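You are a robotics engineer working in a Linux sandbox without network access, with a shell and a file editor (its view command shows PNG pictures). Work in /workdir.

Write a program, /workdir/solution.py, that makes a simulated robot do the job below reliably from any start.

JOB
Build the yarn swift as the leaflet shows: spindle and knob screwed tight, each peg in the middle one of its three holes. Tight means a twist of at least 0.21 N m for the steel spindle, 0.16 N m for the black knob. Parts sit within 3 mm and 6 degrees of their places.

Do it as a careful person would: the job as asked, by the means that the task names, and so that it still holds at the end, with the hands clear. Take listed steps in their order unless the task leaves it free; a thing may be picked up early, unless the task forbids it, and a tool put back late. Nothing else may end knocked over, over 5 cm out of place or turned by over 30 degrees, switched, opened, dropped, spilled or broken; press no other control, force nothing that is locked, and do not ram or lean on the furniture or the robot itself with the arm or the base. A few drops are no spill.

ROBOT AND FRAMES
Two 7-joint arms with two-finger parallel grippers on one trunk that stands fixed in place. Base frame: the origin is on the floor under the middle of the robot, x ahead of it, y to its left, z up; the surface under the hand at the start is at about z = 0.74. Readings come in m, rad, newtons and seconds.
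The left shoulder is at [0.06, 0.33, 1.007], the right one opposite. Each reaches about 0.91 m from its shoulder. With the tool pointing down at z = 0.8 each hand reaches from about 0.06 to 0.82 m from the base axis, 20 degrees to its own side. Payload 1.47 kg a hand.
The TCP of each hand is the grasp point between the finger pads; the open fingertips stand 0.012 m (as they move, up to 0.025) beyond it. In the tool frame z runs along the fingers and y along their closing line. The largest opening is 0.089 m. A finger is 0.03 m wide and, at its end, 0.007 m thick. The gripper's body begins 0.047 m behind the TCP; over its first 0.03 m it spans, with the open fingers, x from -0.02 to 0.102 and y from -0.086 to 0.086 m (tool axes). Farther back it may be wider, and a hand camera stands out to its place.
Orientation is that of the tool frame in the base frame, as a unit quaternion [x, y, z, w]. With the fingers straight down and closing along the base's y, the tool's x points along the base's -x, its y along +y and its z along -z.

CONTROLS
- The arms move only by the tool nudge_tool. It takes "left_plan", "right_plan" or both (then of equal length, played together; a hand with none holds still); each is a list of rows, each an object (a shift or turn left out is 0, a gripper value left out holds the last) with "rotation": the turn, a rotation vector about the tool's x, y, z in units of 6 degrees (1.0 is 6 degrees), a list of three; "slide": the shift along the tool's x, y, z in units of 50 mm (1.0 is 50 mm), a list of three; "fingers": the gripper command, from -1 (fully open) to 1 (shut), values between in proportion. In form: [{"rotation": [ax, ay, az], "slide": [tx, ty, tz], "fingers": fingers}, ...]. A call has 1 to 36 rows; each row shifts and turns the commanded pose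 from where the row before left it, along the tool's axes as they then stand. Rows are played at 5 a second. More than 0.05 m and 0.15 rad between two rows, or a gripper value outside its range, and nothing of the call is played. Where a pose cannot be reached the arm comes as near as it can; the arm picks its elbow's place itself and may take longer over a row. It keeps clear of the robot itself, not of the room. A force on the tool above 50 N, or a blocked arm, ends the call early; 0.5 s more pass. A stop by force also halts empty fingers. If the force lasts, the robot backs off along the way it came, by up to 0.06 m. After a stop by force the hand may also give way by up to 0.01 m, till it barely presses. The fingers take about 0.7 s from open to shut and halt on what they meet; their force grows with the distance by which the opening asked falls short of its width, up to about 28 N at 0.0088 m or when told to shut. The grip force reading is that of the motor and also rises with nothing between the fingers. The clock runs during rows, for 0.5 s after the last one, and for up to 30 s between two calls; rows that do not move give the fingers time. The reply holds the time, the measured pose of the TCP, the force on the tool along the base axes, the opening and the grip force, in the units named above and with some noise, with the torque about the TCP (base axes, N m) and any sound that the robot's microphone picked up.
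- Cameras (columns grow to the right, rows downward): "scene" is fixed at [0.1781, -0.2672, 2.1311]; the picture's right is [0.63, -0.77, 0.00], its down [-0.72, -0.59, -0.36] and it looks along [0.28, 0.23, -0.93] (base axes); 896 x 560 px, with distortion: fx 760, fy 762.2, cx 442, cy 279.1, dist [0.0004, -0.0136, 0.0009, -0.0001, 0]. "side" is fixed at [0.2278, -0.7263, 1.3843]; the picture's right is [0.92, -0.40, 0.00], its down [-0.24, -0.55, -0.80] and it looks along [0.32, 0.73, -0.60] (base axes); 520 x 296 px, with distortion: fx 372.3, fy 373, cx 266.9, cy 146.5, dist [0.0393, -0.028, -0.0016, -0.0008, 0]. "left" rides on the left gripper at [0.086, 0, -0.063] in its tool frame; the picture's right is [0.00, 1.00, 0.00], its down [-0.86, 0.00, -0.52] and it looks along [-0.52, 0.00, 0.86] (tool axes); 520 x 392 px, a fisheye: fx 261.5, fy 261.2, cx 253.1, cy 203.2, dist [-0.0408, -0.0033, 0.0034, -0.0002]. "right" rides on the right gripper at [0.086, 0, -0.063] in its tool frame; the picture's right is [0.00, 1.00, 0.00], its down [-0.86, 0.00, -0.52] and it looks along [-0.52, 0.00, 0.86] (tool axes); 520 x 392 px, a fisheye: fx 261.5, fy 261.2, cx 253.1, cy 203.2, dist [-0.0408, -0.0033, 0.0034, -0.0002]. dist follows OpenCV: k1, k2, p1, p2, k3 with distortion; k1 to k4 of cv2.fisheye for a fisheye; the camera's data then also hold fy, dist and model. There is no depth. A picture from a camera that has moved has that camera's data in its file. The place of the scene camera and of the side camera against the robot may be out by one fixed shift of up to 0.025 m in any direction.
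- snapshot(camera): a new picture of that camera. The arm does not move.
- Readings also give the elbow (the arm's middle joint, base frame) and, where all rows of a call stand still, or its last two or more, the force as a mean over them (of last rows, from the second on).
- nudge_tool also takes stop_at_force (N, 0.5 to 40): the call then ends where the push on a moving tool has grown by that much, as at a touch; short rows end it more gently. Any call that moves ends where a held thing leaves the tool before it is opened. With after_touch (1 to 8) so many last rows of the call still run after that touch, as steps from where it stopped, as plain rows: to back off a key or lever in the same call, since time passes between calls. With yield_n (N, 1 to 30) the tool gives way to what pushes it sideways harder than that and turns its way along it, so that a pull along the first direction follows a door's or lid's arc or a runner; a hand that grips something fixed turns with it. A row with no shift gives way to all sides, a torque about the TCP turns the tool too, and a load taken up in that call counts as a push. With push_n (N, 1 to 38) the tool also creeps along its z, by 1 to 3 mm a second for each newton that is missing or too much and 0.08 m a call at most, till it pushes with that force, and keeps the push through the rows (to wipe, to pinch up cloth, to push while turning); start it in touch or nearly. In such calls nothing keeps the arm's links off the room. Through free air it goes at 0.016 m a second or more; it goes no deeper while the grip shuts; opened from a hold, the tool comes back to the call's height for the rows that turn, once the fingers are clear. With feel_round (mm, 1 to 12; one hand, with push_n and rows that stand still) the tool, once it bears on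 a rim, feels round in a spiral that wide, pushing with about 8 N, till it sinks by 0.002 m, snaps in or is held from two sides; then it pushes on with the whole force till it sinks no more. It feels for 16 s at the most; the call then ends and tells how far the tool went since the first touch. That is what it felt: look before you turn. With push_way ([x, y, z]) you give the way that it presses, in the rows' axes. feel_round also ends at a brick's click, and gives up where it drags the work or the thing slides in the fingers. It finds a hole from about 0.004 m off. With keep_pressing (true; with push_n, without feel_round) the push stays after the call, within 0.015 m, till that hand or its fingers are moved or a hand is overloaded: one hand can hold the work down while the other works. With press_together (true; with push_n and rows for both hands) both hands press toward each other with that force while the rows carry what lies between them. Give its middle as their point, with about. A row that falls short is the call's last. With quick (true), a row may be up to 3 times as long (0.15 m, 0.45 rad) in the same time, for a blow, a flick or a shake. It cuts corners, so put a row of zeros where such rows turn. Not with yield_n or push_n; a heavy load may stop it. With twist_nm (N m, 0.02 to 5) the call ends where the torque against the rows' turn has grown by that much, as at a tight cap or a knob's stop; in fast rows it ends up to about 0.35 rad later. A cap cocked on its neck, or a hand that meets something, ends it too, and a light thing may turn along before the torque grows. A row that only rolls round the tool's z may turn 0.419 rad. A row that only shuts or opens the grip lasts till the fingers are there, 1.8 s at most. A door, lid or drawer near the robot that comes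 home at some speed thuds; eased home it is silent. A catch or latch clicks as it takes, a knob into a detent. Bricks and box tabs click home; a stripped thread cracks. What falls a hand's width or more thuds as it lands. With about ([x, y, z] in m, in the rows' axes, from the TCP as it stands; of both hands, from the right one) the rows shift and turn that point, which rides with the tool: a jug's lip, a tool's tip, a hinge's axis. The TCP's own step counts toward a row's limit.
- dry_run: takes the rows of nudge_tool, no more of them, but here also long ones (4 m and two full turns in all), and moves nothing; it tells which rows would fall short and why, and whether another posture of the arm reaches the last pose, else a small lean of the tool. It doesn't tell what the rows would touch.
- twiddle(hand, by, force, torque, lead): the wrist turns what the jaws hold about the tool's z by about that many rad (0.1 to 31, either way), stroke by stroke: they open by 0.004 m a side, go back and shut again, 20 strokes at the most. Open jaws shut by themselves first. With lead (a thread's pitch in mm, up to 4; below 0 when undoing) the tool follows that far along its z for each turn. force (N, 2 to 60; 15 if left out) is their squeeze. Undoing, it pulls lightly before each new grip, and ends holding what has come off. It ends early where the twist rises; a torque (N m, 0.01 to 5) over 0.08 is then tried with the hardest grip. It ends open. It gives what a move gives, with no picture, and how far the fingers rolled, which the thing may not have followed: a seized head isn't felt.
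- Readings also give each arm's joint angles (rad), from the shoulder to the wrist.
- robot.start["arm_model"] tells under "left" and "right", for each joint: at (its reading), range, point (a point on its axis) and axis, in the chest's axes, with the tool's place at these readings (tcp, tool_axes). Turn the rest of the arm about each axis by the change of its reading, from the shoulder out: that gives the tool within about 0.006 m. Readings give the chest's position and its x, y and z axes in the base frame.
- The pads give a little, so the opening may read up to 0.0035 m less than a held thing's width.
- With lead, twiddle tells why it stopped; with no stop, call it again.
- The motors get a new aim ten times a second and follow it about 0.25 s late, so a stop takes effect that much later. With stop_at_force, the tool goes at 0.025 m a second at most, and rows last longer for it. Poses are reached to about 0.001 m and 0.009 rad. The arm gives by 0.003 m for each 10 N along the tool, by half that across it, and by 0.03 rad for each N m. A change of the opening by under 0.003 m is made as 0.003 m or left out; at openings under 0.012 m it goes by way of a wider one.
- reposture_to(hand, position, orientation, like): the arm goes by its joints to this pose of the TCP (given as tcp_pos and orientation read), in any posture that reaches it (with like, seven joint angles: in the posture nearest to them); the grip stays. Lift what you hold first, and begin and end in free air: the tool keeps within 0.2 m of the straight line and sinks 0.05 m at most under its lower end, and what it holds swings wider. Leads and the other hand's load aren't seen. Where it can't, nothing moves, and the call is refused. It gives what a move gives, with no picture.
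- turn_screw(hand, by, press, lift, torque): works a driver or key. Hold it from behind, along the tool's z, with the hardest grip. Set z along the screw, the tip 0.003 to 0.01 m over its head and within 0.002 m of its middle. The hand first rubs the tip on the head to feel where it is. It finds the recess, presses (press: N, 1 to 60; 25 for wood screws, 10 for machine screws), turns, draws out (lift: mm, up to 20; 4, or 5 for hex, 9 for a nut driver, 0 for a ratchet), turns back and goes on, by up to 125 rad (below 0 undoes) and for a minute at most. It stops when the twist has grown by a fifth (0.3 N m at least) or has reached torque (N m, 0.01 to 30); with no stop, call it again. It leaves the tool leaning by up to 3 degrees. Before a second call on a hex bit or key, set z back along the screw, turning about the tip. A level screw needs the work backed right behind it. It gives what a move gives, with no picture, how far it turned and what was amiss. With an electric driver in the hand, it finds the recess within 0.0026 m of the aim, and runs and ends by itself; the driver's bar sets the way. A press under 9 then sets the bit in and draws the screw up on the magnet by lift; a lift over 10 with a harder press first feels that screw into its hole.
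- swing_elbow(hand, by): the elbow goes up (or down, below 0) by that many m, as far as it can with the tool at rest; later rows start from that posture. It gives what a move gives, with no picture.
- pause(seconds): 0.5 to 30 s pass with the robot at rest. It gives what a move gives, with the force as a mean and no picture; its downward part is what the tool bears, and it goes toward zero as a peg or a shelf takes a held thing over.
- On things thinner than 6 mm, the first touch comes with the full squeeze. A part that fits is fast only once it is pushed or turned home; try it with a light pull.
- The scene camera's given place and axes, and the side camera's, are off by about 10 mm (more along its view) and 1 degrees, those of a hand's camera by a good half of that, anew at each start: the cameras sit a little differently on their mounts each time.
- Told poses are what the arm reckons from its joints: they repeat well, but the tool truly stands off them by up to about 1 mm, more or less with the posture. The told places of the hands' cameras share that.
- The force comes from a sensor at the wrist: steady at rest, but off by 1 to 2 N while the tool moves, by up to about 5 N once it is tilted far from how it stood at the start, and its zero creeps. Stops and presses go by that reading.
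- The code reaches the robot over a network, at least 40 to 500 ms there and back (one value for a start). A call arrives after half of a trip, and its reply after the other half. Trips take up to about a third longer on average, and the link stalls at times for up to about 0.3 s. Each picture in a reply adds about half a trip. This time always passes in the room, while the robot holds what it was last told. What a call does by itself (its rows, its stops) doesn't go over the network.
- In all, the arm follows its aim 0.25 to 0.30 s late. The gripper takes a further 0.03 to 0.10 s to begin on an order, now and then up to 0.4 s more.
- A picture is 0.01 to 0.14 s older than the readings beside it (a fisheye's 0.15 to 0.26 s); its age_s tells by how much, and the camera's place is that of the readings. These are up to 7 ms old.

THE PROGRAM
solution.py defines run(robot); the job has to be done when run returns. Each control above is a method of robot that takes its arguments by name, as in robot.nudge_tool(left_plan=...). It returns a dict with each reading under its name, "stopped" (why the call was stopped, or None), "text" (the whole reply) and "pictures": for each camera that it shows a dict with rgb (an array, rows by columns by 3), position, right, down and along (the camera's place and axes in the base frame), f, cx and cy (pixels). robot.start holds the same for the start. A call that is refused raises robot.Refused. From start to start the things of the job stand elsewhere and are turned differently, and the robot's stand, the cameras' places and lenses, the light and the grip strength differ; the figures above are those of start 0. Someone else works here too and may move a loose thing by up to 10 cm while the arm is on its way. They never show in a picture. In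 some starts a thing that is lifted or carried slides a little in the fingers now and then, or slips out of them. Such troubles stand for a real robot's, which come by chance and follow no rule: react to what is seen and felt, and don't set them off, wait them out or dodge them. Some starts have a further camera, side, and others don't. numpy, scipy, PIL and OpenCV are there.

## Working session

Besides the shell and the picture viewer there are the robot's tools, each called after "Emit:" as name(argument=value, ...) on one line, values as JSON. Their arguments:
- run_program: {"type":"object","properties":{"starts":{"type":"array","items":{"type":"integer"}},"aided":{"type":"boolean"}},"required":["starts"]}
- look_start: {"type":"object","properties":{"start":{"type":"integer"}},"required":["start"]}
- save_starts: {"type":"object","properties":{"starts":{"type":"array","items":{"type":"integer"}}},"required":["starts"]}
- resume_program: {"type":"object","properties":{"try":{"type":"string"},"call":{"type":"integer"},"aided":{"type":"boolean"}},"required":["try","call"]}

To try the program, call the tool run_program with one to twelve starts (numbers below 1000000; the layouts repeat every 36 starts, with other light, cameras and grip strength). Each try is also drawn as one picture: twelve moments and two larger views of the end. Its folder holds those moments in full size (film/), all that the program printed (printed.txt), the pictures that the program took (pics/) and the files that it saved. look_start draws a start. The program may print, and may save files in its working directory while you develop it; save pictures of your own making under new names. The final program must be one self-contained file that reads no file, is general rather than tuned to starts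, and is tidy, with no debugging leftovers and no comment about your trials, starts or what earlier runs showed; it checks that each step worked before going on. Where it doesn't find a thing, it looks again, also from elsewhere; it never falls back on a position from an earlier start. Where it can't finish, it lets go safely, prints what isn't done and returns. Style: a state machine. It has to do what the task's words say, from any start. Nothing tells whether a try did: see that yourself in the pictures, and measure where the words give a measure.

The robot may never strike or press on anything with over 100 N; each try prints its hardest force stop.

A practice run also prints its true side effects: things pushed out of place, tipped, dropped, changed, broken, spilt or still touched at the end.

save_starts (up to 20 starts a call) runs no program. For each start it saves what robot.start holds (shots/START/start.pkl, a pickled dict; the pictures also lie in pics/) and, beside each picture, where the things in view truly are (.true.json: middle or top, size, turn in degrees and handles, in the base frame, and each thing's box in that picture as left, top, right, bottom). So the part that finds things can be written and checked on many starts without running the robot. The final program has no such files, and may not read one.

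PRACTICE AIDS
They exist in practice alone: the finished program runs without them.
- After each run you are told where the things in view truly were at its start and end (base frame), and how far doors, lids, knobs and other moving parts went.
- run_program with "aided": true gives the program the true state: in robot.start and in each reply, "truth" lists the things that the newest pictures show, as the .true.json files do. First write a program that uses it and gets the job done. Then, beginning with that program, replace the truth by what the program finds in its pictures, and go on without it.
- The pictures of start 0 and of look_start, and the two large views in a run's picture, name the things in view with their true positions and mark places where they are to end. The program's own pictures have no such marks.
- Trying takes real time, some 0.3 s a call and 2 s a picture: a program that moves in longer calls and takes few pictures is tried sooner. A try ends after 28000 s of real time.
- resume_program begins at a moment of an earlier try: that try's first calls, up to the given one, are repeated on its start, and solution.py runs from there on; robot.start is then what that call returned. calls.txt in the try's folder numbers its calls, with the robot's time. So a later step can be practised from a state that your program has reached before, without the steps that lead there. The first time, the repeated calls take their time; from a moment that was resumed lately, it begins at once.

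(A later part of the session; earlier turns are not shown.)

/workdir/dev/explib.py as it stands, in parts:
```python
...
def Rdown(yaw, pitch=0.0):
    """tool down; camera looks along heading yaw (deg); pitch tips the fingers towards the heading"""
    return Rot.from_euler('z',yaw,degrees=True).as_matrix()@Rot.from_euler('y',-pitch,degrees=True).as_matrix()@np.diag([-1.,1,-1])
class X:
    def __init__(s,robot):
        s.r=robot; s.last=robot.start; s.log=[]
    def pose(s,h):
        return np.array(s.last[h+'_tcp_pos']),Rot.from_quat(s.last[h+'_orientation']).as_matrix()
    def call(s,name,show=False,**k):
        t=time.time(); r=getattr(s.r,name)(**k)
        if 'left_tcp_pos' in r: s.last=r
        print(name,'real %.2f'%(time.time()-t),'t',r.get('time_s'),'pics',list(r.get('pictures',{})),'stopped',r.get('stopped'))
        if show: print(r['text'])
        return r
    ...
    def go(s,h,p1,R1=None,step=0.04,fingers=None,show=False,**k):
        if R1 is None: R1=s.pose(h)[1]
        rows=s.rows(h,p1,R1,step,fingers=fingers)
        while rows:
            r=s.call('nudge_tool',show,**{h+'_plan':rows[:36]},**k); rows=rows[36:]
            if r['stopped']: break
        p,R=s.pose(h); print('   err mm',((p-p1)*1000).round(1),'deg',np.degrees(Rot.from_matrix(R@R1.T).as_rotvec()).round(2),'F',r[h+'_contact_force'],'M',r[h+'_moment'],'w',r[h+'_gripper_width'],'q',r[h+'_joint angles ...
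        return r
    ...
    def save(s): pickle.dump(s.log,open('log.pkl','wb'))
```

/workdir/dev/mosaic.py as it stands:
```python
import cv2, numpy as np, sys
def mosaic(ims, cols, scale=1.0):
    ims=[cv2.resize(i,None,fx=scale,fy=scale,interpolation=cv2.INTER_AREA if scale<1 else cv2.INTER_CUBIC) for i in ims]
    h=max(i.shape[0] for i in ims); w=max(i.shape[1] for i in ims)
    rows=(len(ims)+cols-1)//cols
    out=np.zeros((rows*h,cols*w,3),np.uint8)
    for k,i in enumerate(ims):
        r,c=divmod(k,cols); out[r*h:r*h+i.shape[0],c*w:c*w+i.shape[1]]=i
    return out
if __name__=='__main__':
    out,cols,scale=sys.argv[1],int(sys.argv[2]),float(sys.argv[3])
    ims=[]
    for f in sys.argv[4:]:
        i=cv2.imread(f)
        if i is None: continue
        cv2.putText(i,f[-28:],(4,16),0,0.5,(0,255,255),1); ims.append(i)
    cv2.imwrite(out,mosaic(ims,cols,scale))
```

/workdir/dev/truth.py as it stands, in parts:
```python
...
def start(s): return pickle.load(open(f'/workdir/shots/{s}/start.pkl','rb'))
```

View /workdir/tmp/m.png

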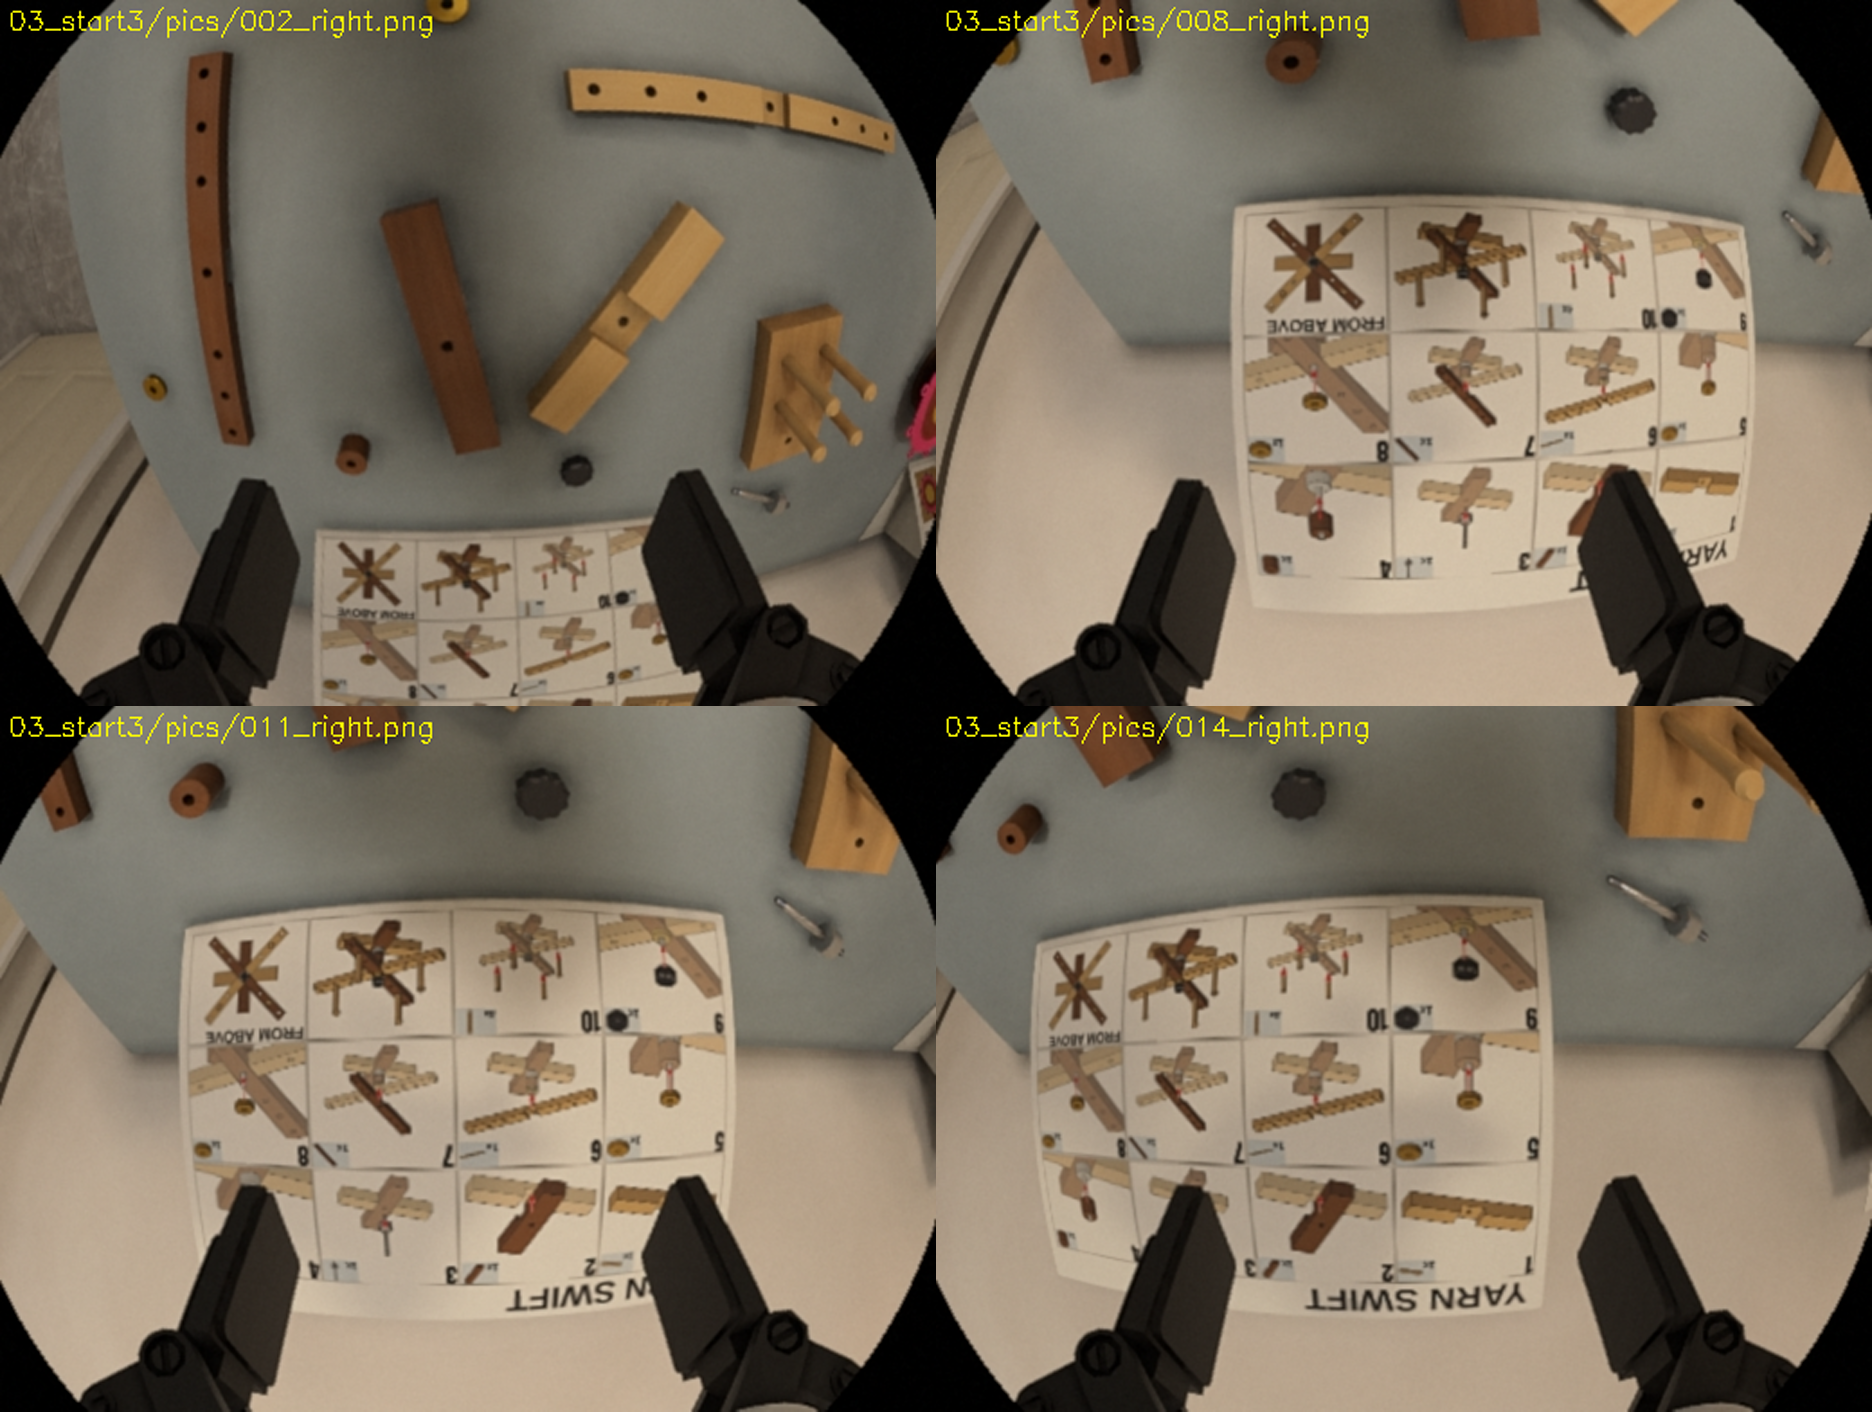

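```bash
cd /workdir; cat > dev/kin.py <<'E'
import numpy as np
from scipy.spatial.transform import Rotation as Rot
def skew(a): return np.array([[0,-a[2],a[1]],[a[2],0,-a[0]],[-a[1],a[0],0.]])
class Arm:
    def __init__(s,start,h):
        m=start['arm_model'][h]; C=np.array(start['chest axes']).T; c=np.array(start['chest position'])
        s.q0=np.array(m['at']); s.lim=np.array(m['range'])
        s.pt=np.array(m['point'])@C.T+c; s.ax=np.array(m['axis'])@C.T; s.ax/=np.linalg.norm(s.ax,axis=1)[:,None]
        s.p0=C@m['tcp']+c; s.R0=Rot.from_matrix(C@np.array(m['tool_axes']).T).as_matrix()
        s.K=[skew(a) for a in s.ax]; s.K2=[k@k for k in s.K]
    def fk(s,q):
        R=np.eye(3); t=np.zeros(3); P=np.empty((7,3)); A=np.empty((7,3))
        for i in range(7):
            P[i]=R@s.pt[i]+t; A[i]=R@s.ax[i]; d=q[i]-s.q0[i]
            R=R@(np.eye(3)+np.sin(d)*s.K[i]+(1-np.cos(d))*s.K2[i]); t=P[i]-R@s.pt[i]
        return R@s.p0+t,R@s.R0,P,A
    def ik(s,p,R,q,it=60):
        q=np.array(q,float)
        for _ in range(it):
            pc,Rc,P,A=s.fk(q); e=np.r_[p-pc,0.3*Rot.from_matrix(R@Rc.T).as_rotvec()]
            if np.linalg.norm(e)<2e-4: return q
            J=np.vstack([np.cross(A,pc-P).T,0.3*A.T])
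            dq=J.T@np.linalg.solve(J@J.T+4e-4*np.eye(6),e); dq*=min(1,0.4/np.abs(dq).max())
            q=np.clip(q+dq,s.lim[:,0]+0.05,s.lim[:,1]-0.05)
E
python3 - <<'E'
import sys; sys.path.insert(0,'/workdir/dev')
from kin import *; from truth import *; from explib import *
np.set_printoptions(precision=4,suppress=True)
for s in (0,3,9):
  S=start(s)
  for h in ('left','right'):
    a=Arm(S,h); p,R,P,A=a.fk(np.zeros(7)); print(s,h,S[h+'_joint angles'],'\n',p,R.ravel()); 
    if s==0: print(np.c_[P,A])
a=Arm(start(3),'right')
for q,p in (([0.599, 0.494, -0.365, 1.541, 0.021, 0.639, -2.838],[0.74, -0.1396, 0.99]),([1.335, 0.408, -1.086, 1.655, 0.372, 1.309, -2.957],[0.5499, -0.1002, 0.9996])): print(a.fk(q)[0]-p)
for s in range(36):
    S=start(s); print(s,S['left_joint angles'],S['right_joint angles'])
E
```

```text
0 left [1.354, -0.431, -0.998, 2.128, -0.375, 1.278, -2.628] 
 [-0.0411  0.33    1.8891] [-1.      0.0006 -0.     -0.0006 -1.      0.     -0.      0.      1.    ]
[[ 0.06    0.33    1.0069  0.      0.     -1.    ]
 [ 0.06    0.33    1.0069 -0.0004  1.      0.    ]
 [ 0.06    0.33    1.2999  0.     -0.     -1.    ]
 [ 0.1124  0.33    1.2999 -0.0005  1.     -0.    ]
 [ 0.0349  0.33    1.6424  0.0001 -0.     -1.    ]
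 [ 0.0349  0.33    1.6424 -0.0006  1.     -0.    ]
 [-0.0411  0.33    1.7393  0.     -0.     -1.    ]]
0 right [1.468, -0.435, -0.853, 1.988, -0.326, 1.456, -2.438] 
 [-0.0408 -0.3299  1.8892] [-1.      0.0005  0.     -0.0005 -1.     -0.      0.     -0.      1.    ]
[[ 0.0602 -0.33    1.0069  0.      0.      1.    ]
 [ 0.0602 -0.33    1.0069 -0.0004  1.      0.    ]
 [ 0.0602 -0.33    1.2999  0.0001  0.      1.    ]
 [ 0.1127 -0.3299  1.2999 -0.0004  1.      0.    ]
 [ 0.0352 -0.3299  1.6424  0.      0.      1.    ]
 [ 0.0352 -0.3299  1.6424 -0.0004  1.     -0.    ]
 [-0.0408 -0.3299  1.7394  0.     -0.      1.    ]]
3 left [-0.665, 0.138, -0.063, 1.792, 0.009, 1.211, 2.412] 
 [-0.0412  0.3299  1.8893] [-1.      0.0003 -0.     -0.0003 -1.      0.0001 -0.      0.0001  1.    ]
3 right [1.482, -0.429, -0.876, 2.033, -0.33, 1.401, -2.431] 
 [-0.041  -0.33    1.8893] [-1.      0.0005 -0.0001 -0.0005 -1.      0.0001 -0.0001  0.0001  1.    ]
9 left [-0.476, 0.134, -0.253, 1.588, 0.033, 1.424, 2.409] 
 [-0.041   0.3301  1.8895] [-1.     -0.      0.      0.     -1.      0.0001  0.      0.0001  1.    ]
9 right [1.723, -0.6, -1.215, 2.042, -0.571, 1.37, -2.438] 
 [-0.0411 -0.33    1.8895] [-1.     -0.0001 -0.0002  0.0001 -1.     -0.0001 -0.0002 -0.0001  1.    ]
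[ 0.      0.0001 -0.0003]
[ 0.0004 -0.0005 -0.0002]
0 [1.354, -0.431, -0.998, 2.128, -0.375, 1.278, -2.628] [1.468, -0.435, -0.853, 1.988, -0.326, 1.456, -2.438]
1 [0.688, -0.202, -0.234, 2.178, -0.051, 1.159, -2.662] [1.435, -0.553, -0.805, 1.998, -0.389, 1.55, -2.423]
2 [0.0, 0.166, -0.574, 1.805, 0.096, 1.199, 2.536] [1.255, -0.819, -0.696, 2.204, -0.489, 1.616, -2.431]
3 [-0.665, 0.138, -0.063, 1.792, 0.009, 1.211, 2.412] [1.482, -0.429, -0.876, 2.033, -0.33, 1.401, -2.431]
4 [-0.45, 0.131, -0.237, 1.705, 0.031, 1.307, 2.447] [1.388, -0.571, -0.845, 2.208, -0.426, 1.356, -2.416]
5 [0.696, -0.227, -0.229, 1.974, -0.052, 1.388, -2.66] [1.422, -0.515, -0.817, 2.035, -0.368, 1.484, -2.431]
6 [0.585, -0.204, 0.084, 1.925, 0.017, 1.421, -2.478] [1.473, -0.675, -1.045, 2.143, -0.579, 1.41, -2.496]
7 [-0.545, -0.272, -0.22, 2.096, -0.061, 1.312, 2.4] [0.374, -0.031, 0.073, 1.843, 0.002, 1.328, -2.695]
8 [1.328, -0.379, -1.005, 2.066, -0.33, 1.297, -2.695] [1.398, -0.55, -0.836, 2.162, -0.405, 1.384, -2.423]
9 [-0.476, 0.134, -0.253, 1.588, 0.033, 1.424, 2.409] [1.723, -0.6, -1.215, 2.042, -0.571, 1.37, -2.438]
10 [-1.021, -0.497, 0.885, 2.22, 0.396, 1.274, 2.82] [0.529, -0.063, 0.003, 2.032, 0.002, 1.173, -2.608]
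11 [0.478, -0.108, 0.035, 1.906, 0.002, 1.346, -2.63] [1.379, -0.627, -0.831, 2.218, -0.456, 1.396, -2.403]
12 [-0.923, -0.269, 0.143, 2.023, 0.038, 1.386, 2.349] [1.431, -0.461, -0.862, 2.124, -0.353, 1.344, -2.436]
13 [0.757, -0.18, -0.267, 2.028, -0.051, 1.29, -2.635] [1.326, -0.703, -0.726, 2.093, -0.443, 1.609, -2.429]
14 [-0.967, -0.286, 0.36, 2.119, 0.105, 1.292, 2.496] [-1.058, -0.675, 0.787, 2.269, 0.464, 1.405, 2.667]
15 [0.621, -0.445, -0.269, 2.1, -0.113, 1.473, -2.751] [0.747, -0.141, -0.236, 1.979, -0.035, 1.3, -2.62]
16 [-0.654, 0.134, -0.059, 1.768, 0.009, 1.239, 2.426] [1.398, -0.546, -0.845, 2.182, -0.408, 1.363, -2.421]
17 [1.306, -0.41, -0.869, 2.124, -0.321, 1.306, -2.576] [1.515, -0.361, -0.908, 2.009, -0.29, 1.37, -2.443]
18 [0.7, -0.147, -0.215, 2.135, -0.035, 1.15, -2.641] [-1.339, 0.396, 1.656, 1.895, -0.41, 1.304, -2.702]
19 [-0.908, -0.265, 0.147, 1.965, 0.038, 1.44, 2.372] [1.41, -0.588, -0.785, 2.019, -0.403, 1.564, -2.423]
20 [0.648, -0.37, -0.257, 2.042, -0.093, 1.461, -2.723] [0.738, -0.14, -0.234, 2.04, -0.035, 1.236, -2.621]
21 [-0.51, -0.267, -0.017, 2.025, -0.005, 1.384, 2.616] [1.286, -0.785, -0.693, 2.133, -0.473, 1.653, -2.429]
22 [0.641, -0.424, -0.278, 2.161, -0.115, 1.393, -2.733] [1.424, -0.489, -0.876, 2.189, -0.382, 1.3, -2.428]
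23 [0.595, -0.117, 0.127, 1.806, 0.014, 1.452, -2.423] [1.274, -0.759, -0.726, 2.206, -0.475, 1.553, -2.431]
24 [0.801, -0.176, -0.302, 2.03, -0.059, 1.283, -2.618] [1.438, -0.436, -0.88, 2.149, -0.346, 1.299, -2.438]
25 [0.557, -0.115, -0.045, 1.977, -0.005, 1.278, -2.628] [-1.143, -0.689, 0.922, 2.236, 0.541, 1.398, 2.686]
26 [0.698, -0.218, -0.234, 2.059, -0.052, 1.293, -2.655] [1.452, -0.353, -0.88, 2.08, -0.279, 1.302, -2.463]
27 [0.703, -0.127, -0.208, 2.124, -0.03, 1.143, -2.632] [1.607, -0.735, -0.969, 1.972, -0.588, 1.628, -2.398]
28 [-0.616, -0.258, -0.147, 2.19, -0.04, 1.208, 2.396] [0.819, -0.141, -0.314, 2.072, -0.045, 1.206, -2.616]
29 [0.63, -0.431, -0.269, 2.098, -0.112, 1.463, -2.745] [1.456, -0.307, -0.913, 2.155, -0.262, 1.189, -2.475]
30 [-0.342, 0.148, -0.337, 1.805, 0.052, 1.199, 2.447] [1.319, -0.71, -0.735, 2.131, -0.452, 1.58, -2.426]
31 [0.091, 0.082, 0.407, 1.88, -0.035, 1.187, -2.632] [1.278, -0.791, -0.696, 2.155, -0.476, 1.635, -2.431]
32 [0.499, -0.068, 0.04, 1.953, 0.003, 1.257, -2.604] [1.325, -0.389, -0.977, 2.08, -0.333, 1.302, -2.667]
33 [2.115, -0.579, -1.703, 1.723, -0.588, 1.372, -2.623] [1.461, -0.478, -0.86, 2.068, -0.365, 1.408, -2.426]
34 [1.267, -0.585, -0.977, 2.15, -0.487, 1.37, -2.662] [0.503, -0.094, 0.003, 2.086, 0.0, 1.152, -2.634]
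35 [1.388, -0.304, -1.044, 2.087, -0.279, 1.223, -2.679] [1.449, -0.476, -0.843, 2.033, -0.354, 1.445, -2.429]
```

```bash
cd /workdir; cat >> dev/explib.py <<'E'
    def things(s,name):
        return [t for t in s.truth if t['name']==name]
    def solve(s,h,p,R):
        if not hasattr(s,'arms'): s.arms={k:Arm(s.r.start if 'arm_model' in s.r.start else START,k) for k in ('left','right')}
        a=s.arms[h]; cur=np.array(s.last[h+'_joint angles']); sg=1 if h=='right' else -1
        az=np.arctan2(p[1]+0.33*sg,p[0]-0.06)*sg; best=None
        for q7 in (-2.5,-1,1,2.5):
            q=a.ik(np.array(p,float),R,[az,0.3,0,1.6,0,1.2,q7])
            if q is not None:
                c=abs(q[2])+abs(q[4])+0.1*abs(q[6]-cur[6])
                if best is None or c<best[0]: best=(c,q)
        return None if best is None else best[1]
    def jump(s,h,p,R):
        q=s.solve(h,p,R)
        if q is None: print('NO IK',p); return False
        try: r=s.call('reposture_to',hand=h,position=list(map(float,p)),orientation=Rot.from_matrix(R).as_quat().tolist(),like=q.tolist())
        except s.r.Refused as e: print('refused',e); return False
        print('   q',r[h+'_joint angles'],q.round(2))
        return True
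    def still(s,h,n=2,f=None,**k):
        return s.call('nudge_tool',**{h+'_plan':[{'slide':[0,0,0]} if f is None else {'fingers':f}]*n},**k)
    def shot(s,h,tag):
        r=s.call('pause',seconds=0.5); p=s.call('snapshot',camera=h)
        s.log.append((tag,h,dict(p['pictures'][h]),{k:v for k,v in r.items() if k not in('pictures',)},p.get('truth')))
E
python3 - <<'E'
s=open('/workdir/dev/explib.py').read()
s=s.replace("s.r=robot; s.last=robot.start; s.log=[]","s.r=robot; s.last=robot.start; s.log=[]; s.truth=robot.start.get('truth')")
open('/workdir/dev/explib.py','w').write(s)
E
cat dev/kin.py dev/explib.py > solution.py; cat >> solution.py <<'E'
def aim(tgt,yaw,pitch,dist,off=0.0):
    R=Rdown(yaw,pitch); al=R@np.array([-np.sin(np.radians(31.2+off)),0,np.cos(np.radians(31.2+off))])
    return np.array(tgt)-al*dist-R@np.array([0.086,0,-0.063]),R
def run(robot):
    x=X(robot)
    try:
        x.jump('right',[0.45,-0.15,1.0],Rdown(180)); x.jump('left',[0.45,0.35,1.0],Rdown(180))
        x.go('right',[0.42,-0.02,0.87],Rdown(180))
        for f in (-1,-0.6,-0.2,0.2,0.4,0.6,0.8,1.0):
            x.still('right',5,f); x.shot('right','fing')
        x.still('right',5,-1)
        for name,tgt in (('bf',[0.607,0.022,0.76]),('wf',[0.621,-0.109,0.76]),('ba',[0.423,0.133,0.755]),('wa',[0.56,-0.288,0.755])):
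            for yaw in (180,90,0,-90):
                p,R=aim(tgt,yaw,0,0.2,-12)
                x.go('right',np.r_[x.pose('right')[0][:2],0.95])
                if x.jump('right',np.r_[p[:2],0.95],R):
                    x.go('right',p,R); x.shot('right',name)
        for name,tgt in (('sp',[0.733,-0.193,0.753]),('ring',[0.383,-0.108,0.745]),('knob',[0.758,0.006,0.75])):
            for yaw,pitch,d in ((0,0,0.16),(0,25,0.15),(70,25,0.15),(70,0,0.16)):
                if name=='ring': yaw+=110
                p,R=aim(tgt,yaw,pitch,d,0)
                x.go('right',np.r_[x.pose('right')[0][:2],0.93])
                if x.jump('right',np.r_[p[:2],0.93],R):
                    x.go('right',p,R); x.shot('right',name)
        x.go('right',[0.5,-0.2,1.0]); x.jump('right',[0.4,-0.35,1.0],Rdown(180))
        for name,tgt,views in (('spin',[0.833,0.262,0.751],((180,-25,0.14),(180,-30,0.18),(200,-35,0.15),(160,-35,0.15))),('peg',[0.65,0.22,0.80],((0,0,0.2),(0,30,0.19),(-90,30,0.19),(-50,35,0.19),(180,0,0.2),(180,-30,0.16),(90,0,0.2)))):
            for yaw,pitch,d in views:
                p,R=aim(tgt,yaw,pitch,d,0)
                x.go('left',np.r_[x.pose('left')[0][:2],0.97])
                if x.jump('left',np.r_[p[:2],0.97],R):
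                    x.go('left',p,R); x.shot('left',name)
        x.go('left',np.r_[x.pose('left')[0][:2],0.97])
        x.jump('left',[0.5,0.2,0.95],Rdown(-90,58))
        for yaw in (180,90,135):
            x.jump('right',[0.5,-0.05,0.9],Rdown(yaw))
            x.shot('left','hand')
        x.still('right',5,0.35);x.shot('left','hand')
    finally:
        x.save()
E
```

```text
(no output)
```

Emit:
run_program(starts=[3], aided=true)

```text
start 3: the program ran to its end; ended at 297 s after 227 calls; force stops 0; side effects: none; picture: runs/004_start3/film.png
truly, at the start (base frame, m): beech foot middle [0.607, 0.022, 0.753], turned 148.0 degrees; walnut foot middle [0.621, -0.109, 0.753], turned 14.0 degrees; beech arm middle [0.423, 0.133, 0.749], turned -83.0 degrees; walnut arm middle [0.56, -0.288, 0.749], turned 174.0 degrees; wooden spacer middle [0.733, -0.193, 0.753], turned 168.0 degrees; brass bearing ring middle [0.671, -0.389, 0.744], turned 9.0 degrees; brass bearing ring middle [0.383, -0.108, 0.744], turned -80.0 degrees; wooden peg middle [0.621, 0.239, 0.798], turned 104.0 degrees; wooden peg middle [0.633, 0.191, 0.798], turned 104.0 degrees; wooden peg middle [0.67, 0.251, 0.798], turned 104.0 degrees; wooden peg middle [0.682, 0.202, 0.798], turned 104.0 degrees; steel spindle middle [0.833, 0.262, 0.751], turned -58.0 degrees; black knob middle [0.758, 0.006, 0.75], turned -108.0 degrees; starched round mat middle [0.675, 0.57, 0.788], turned -79.0 degrees; drying stand middle [0.675, 0.57, 0.763], turned 90.0 degrees
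truly, at the end (base frame, m): beech foot middle [0.607, 0.022, 0.753], turned 148.0 degrees; walnut foot middle [0.621, -0.109, 0.753], turned 14.0 degrees; beech arm middle [0.423, 0.133, 0.749], turned -83.0 degrees; walnut arm middle [0.56, -0.288, 0.749], turned 174.0 degrees; wooden spacer middle [0.733, -0.193, 0.753], turned 168.0 degrees; brass bearing ring middle [0.671, -0.389, 0.744], turned 9.0 degrees; brass bearing ring middle [0.383, -0.108, 0.744], turned -80.0 degrees; wooden peg middle [0.621, 0.239, 0.798], turned 104.0 degrees; wooden peg middle [0.633, 0.191, 0.798], turned 104.0 degrees; wooden peg middle [0.67, 0.251, 0.798], turned 104.0 degrees; wooden peg middle [0.682, 0.202, 0.798], turned 104.0 degrees; steel spindle middle [0.833, 0.262, 0.751], turned -58.0 degrees; black knob middle [0.758, 0.006, 0.75], turned -108.0 degrees; peg block middle [0.676, 0.227, 0.753], turned -76.0 degrees; starched round mat middle [0.675, 0.57, 0.788], turned -79.0 degrees; leaflet middle [0.944, -0.042, 0.873], turned -89.0 degrees
  err mm [ 0.1 -0.3 -1.1] deg [0. 0. 0.] F [0.2, -0.4, 0.1] M [0.05, 0.04, -0.02] w 0.0888 q [0.099, 0.517, 0.11, 1.337, -0.056, 1.29, 0.209]
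reposture_to real 1.45 t 271.5 pics [] stopped None
   q [0.147, 0.019, 0.065, 2.217, -0.264, 0.407, 0.424] [ 0.2   0.02  0.01  2.22 -0.27  0.41  0.43]
nudge_tool real 0.82 t 272.7 pics [] stopped None
   err mm [ 0.1 -0.3  0.3] deg [ 0.11 -0.27  0.03] F [0.2, -0.3, 0.2] M [0.02, 0.03, 0.0] w 0.0888 q [0.216, 0.234, -0.061, 2.285, -0.586, 0.124, 0.723]
pause real 0.65 t 273.8 pics [] stopped None
snapshot real 0.49 t None pics ['left'] stopped None
nudge_tool real 0.81 t 275.0 pics [] stopped None
   err mm [-0.1  0.6  0.1] deg [ 0.03  0.14 -0.11] F [0.4, 0.1, 0.2] M [-0.01, 0.06, -0.03] w 0.0888 q [0.133, 0.017, 0.077, 2.218, -0.276, 0.403, 0.433]
reposture_to real 1.87 t 277.9 pics [] stopped None
   q [0.171, 0.464, 0.056, 1.414, -0.028, 1.267, -1.342] [ 0.18  0.46  0.04  1.42 -0.02  1.26 -1.35]
nudge_tool real 0.72 t 279.0 pics [] stopped None
   err mm [-0.1  0.2  0.6] deg [ 0.16 -0.    0.  ] F [0.8, 0.3, -0.2] M [-0.05, 0.12, -0.02] w 0.0888 q [0.168, 0.501, 0.058, 1.532, -0.033, 1.11, -1.337]
pause real 0.66 t 280.0 pics [] stopped None
snapshot real 0.47 t None pics ['left'] stopped None
nudge_tool real 0.71 t 281.1 pics [] stopped None
   err mm [ 0.   0.4 -1. ] deg [0. 0. 0.] F [0.6, -0.3, -0.5] M [0.03, 0.09, -0.02] w 0.0888 q [0.164, 0.463, 0.065, 1.417, -0.031, 1.264, -1.339]
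reposture_to real 2.12 t 284.4 pics [] stopped None
   q [-0.005, 0.093, -0.138, 2.213, 1.07, 1.311, 0.862] [-0.07  0.09 -0.07  2.21  1.06  1.3   0.87]
reposture_to real 1.39 t 286.1 pics [] stopped None
   q [0.511, 0.241, 0.063, 1.941, -0.021, 0.962, 0.585] [ 0.52  0.24  0.05  1.94 -0.01  0.96  0.58]
pause real 0.67 t 287.2 pics [] stopped None
snapshot real 0.57 t None pics ['left'] stopped None
reposture_to real 1.77 t 289.9 pics [] stopped None
   q [0.562, 0.239, 0.005, 1.943, -0.002, 0.96, 2.143] [ 0.53  0.24  0.04  1.94 -0.01  0.96  2.15]
pause real 0.67 t 290.9 pics [] stopped None
snapshot real 0.47 t None pics ['left'] stopped None
reposture_to real 1.16 t 292.7 pics [] stopped None
   q [0.606, 0.241, -0.04, 1.941, 0.012, 0.962, 1.346] [ 0.6   0.24 -0.04  1.94  0.01  0.96  1.34]
pause real 0.67 t 293.7 pics [] stopped None
snapshot real 0.50 t None pics ['left'] stopped None
nudge_tool real 1.32 t 295.8 pics [] stopped None
pause real 0.71 t 296.9 pics [] stopped None
snapshot real 0.54 t None pics ['left'] stopped None
```

```bash
cd /workdir; grep -E "NO IK|refused" runs/004_start3/printed.txt; cat > dev/showlog.py <<'E'
import sys,pickle,cv2; sys.path.insert(0,'/workdir/dev')
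from mosaic import mosaic
L=pickle.load(open(sys.argv[1]+'/log.pkl','rb')); tags=sys.argv[2].split(','); cols=int(sys.argv[3]); sc=float(sys.argv[4])
ims=[]
for i,e in enumerate(L):
    if e[0] in tags or str(i) in tags or tags==['all']:
        im=e[2]['rgb'][...,::-1].copy(); cv2.putText(im,f'{i} {e[0]}',(60,16),0,0.5,(0,255,255),1); ims.append(im)
cv2.imwrite(sys.argv[5] if len(sys.argv)>5 else '/workdir/tmp/m.png',mosaic(ims,cols,sc))
E
python3 dev/showlog.py runs/004_start3 spin,peg,hand 4 0.95; python3 dev/showlog.py runs/004_start3 fing,sp,ring,knob 5 0.75 tmp/m2.png
```

```text
NO IK [ 0.58022667 -0.288       0.95      ]
NO IK [0.76111568 0.006      0.93      ]
NO IK [0.75906562 0.00892778 0.93      ]
```

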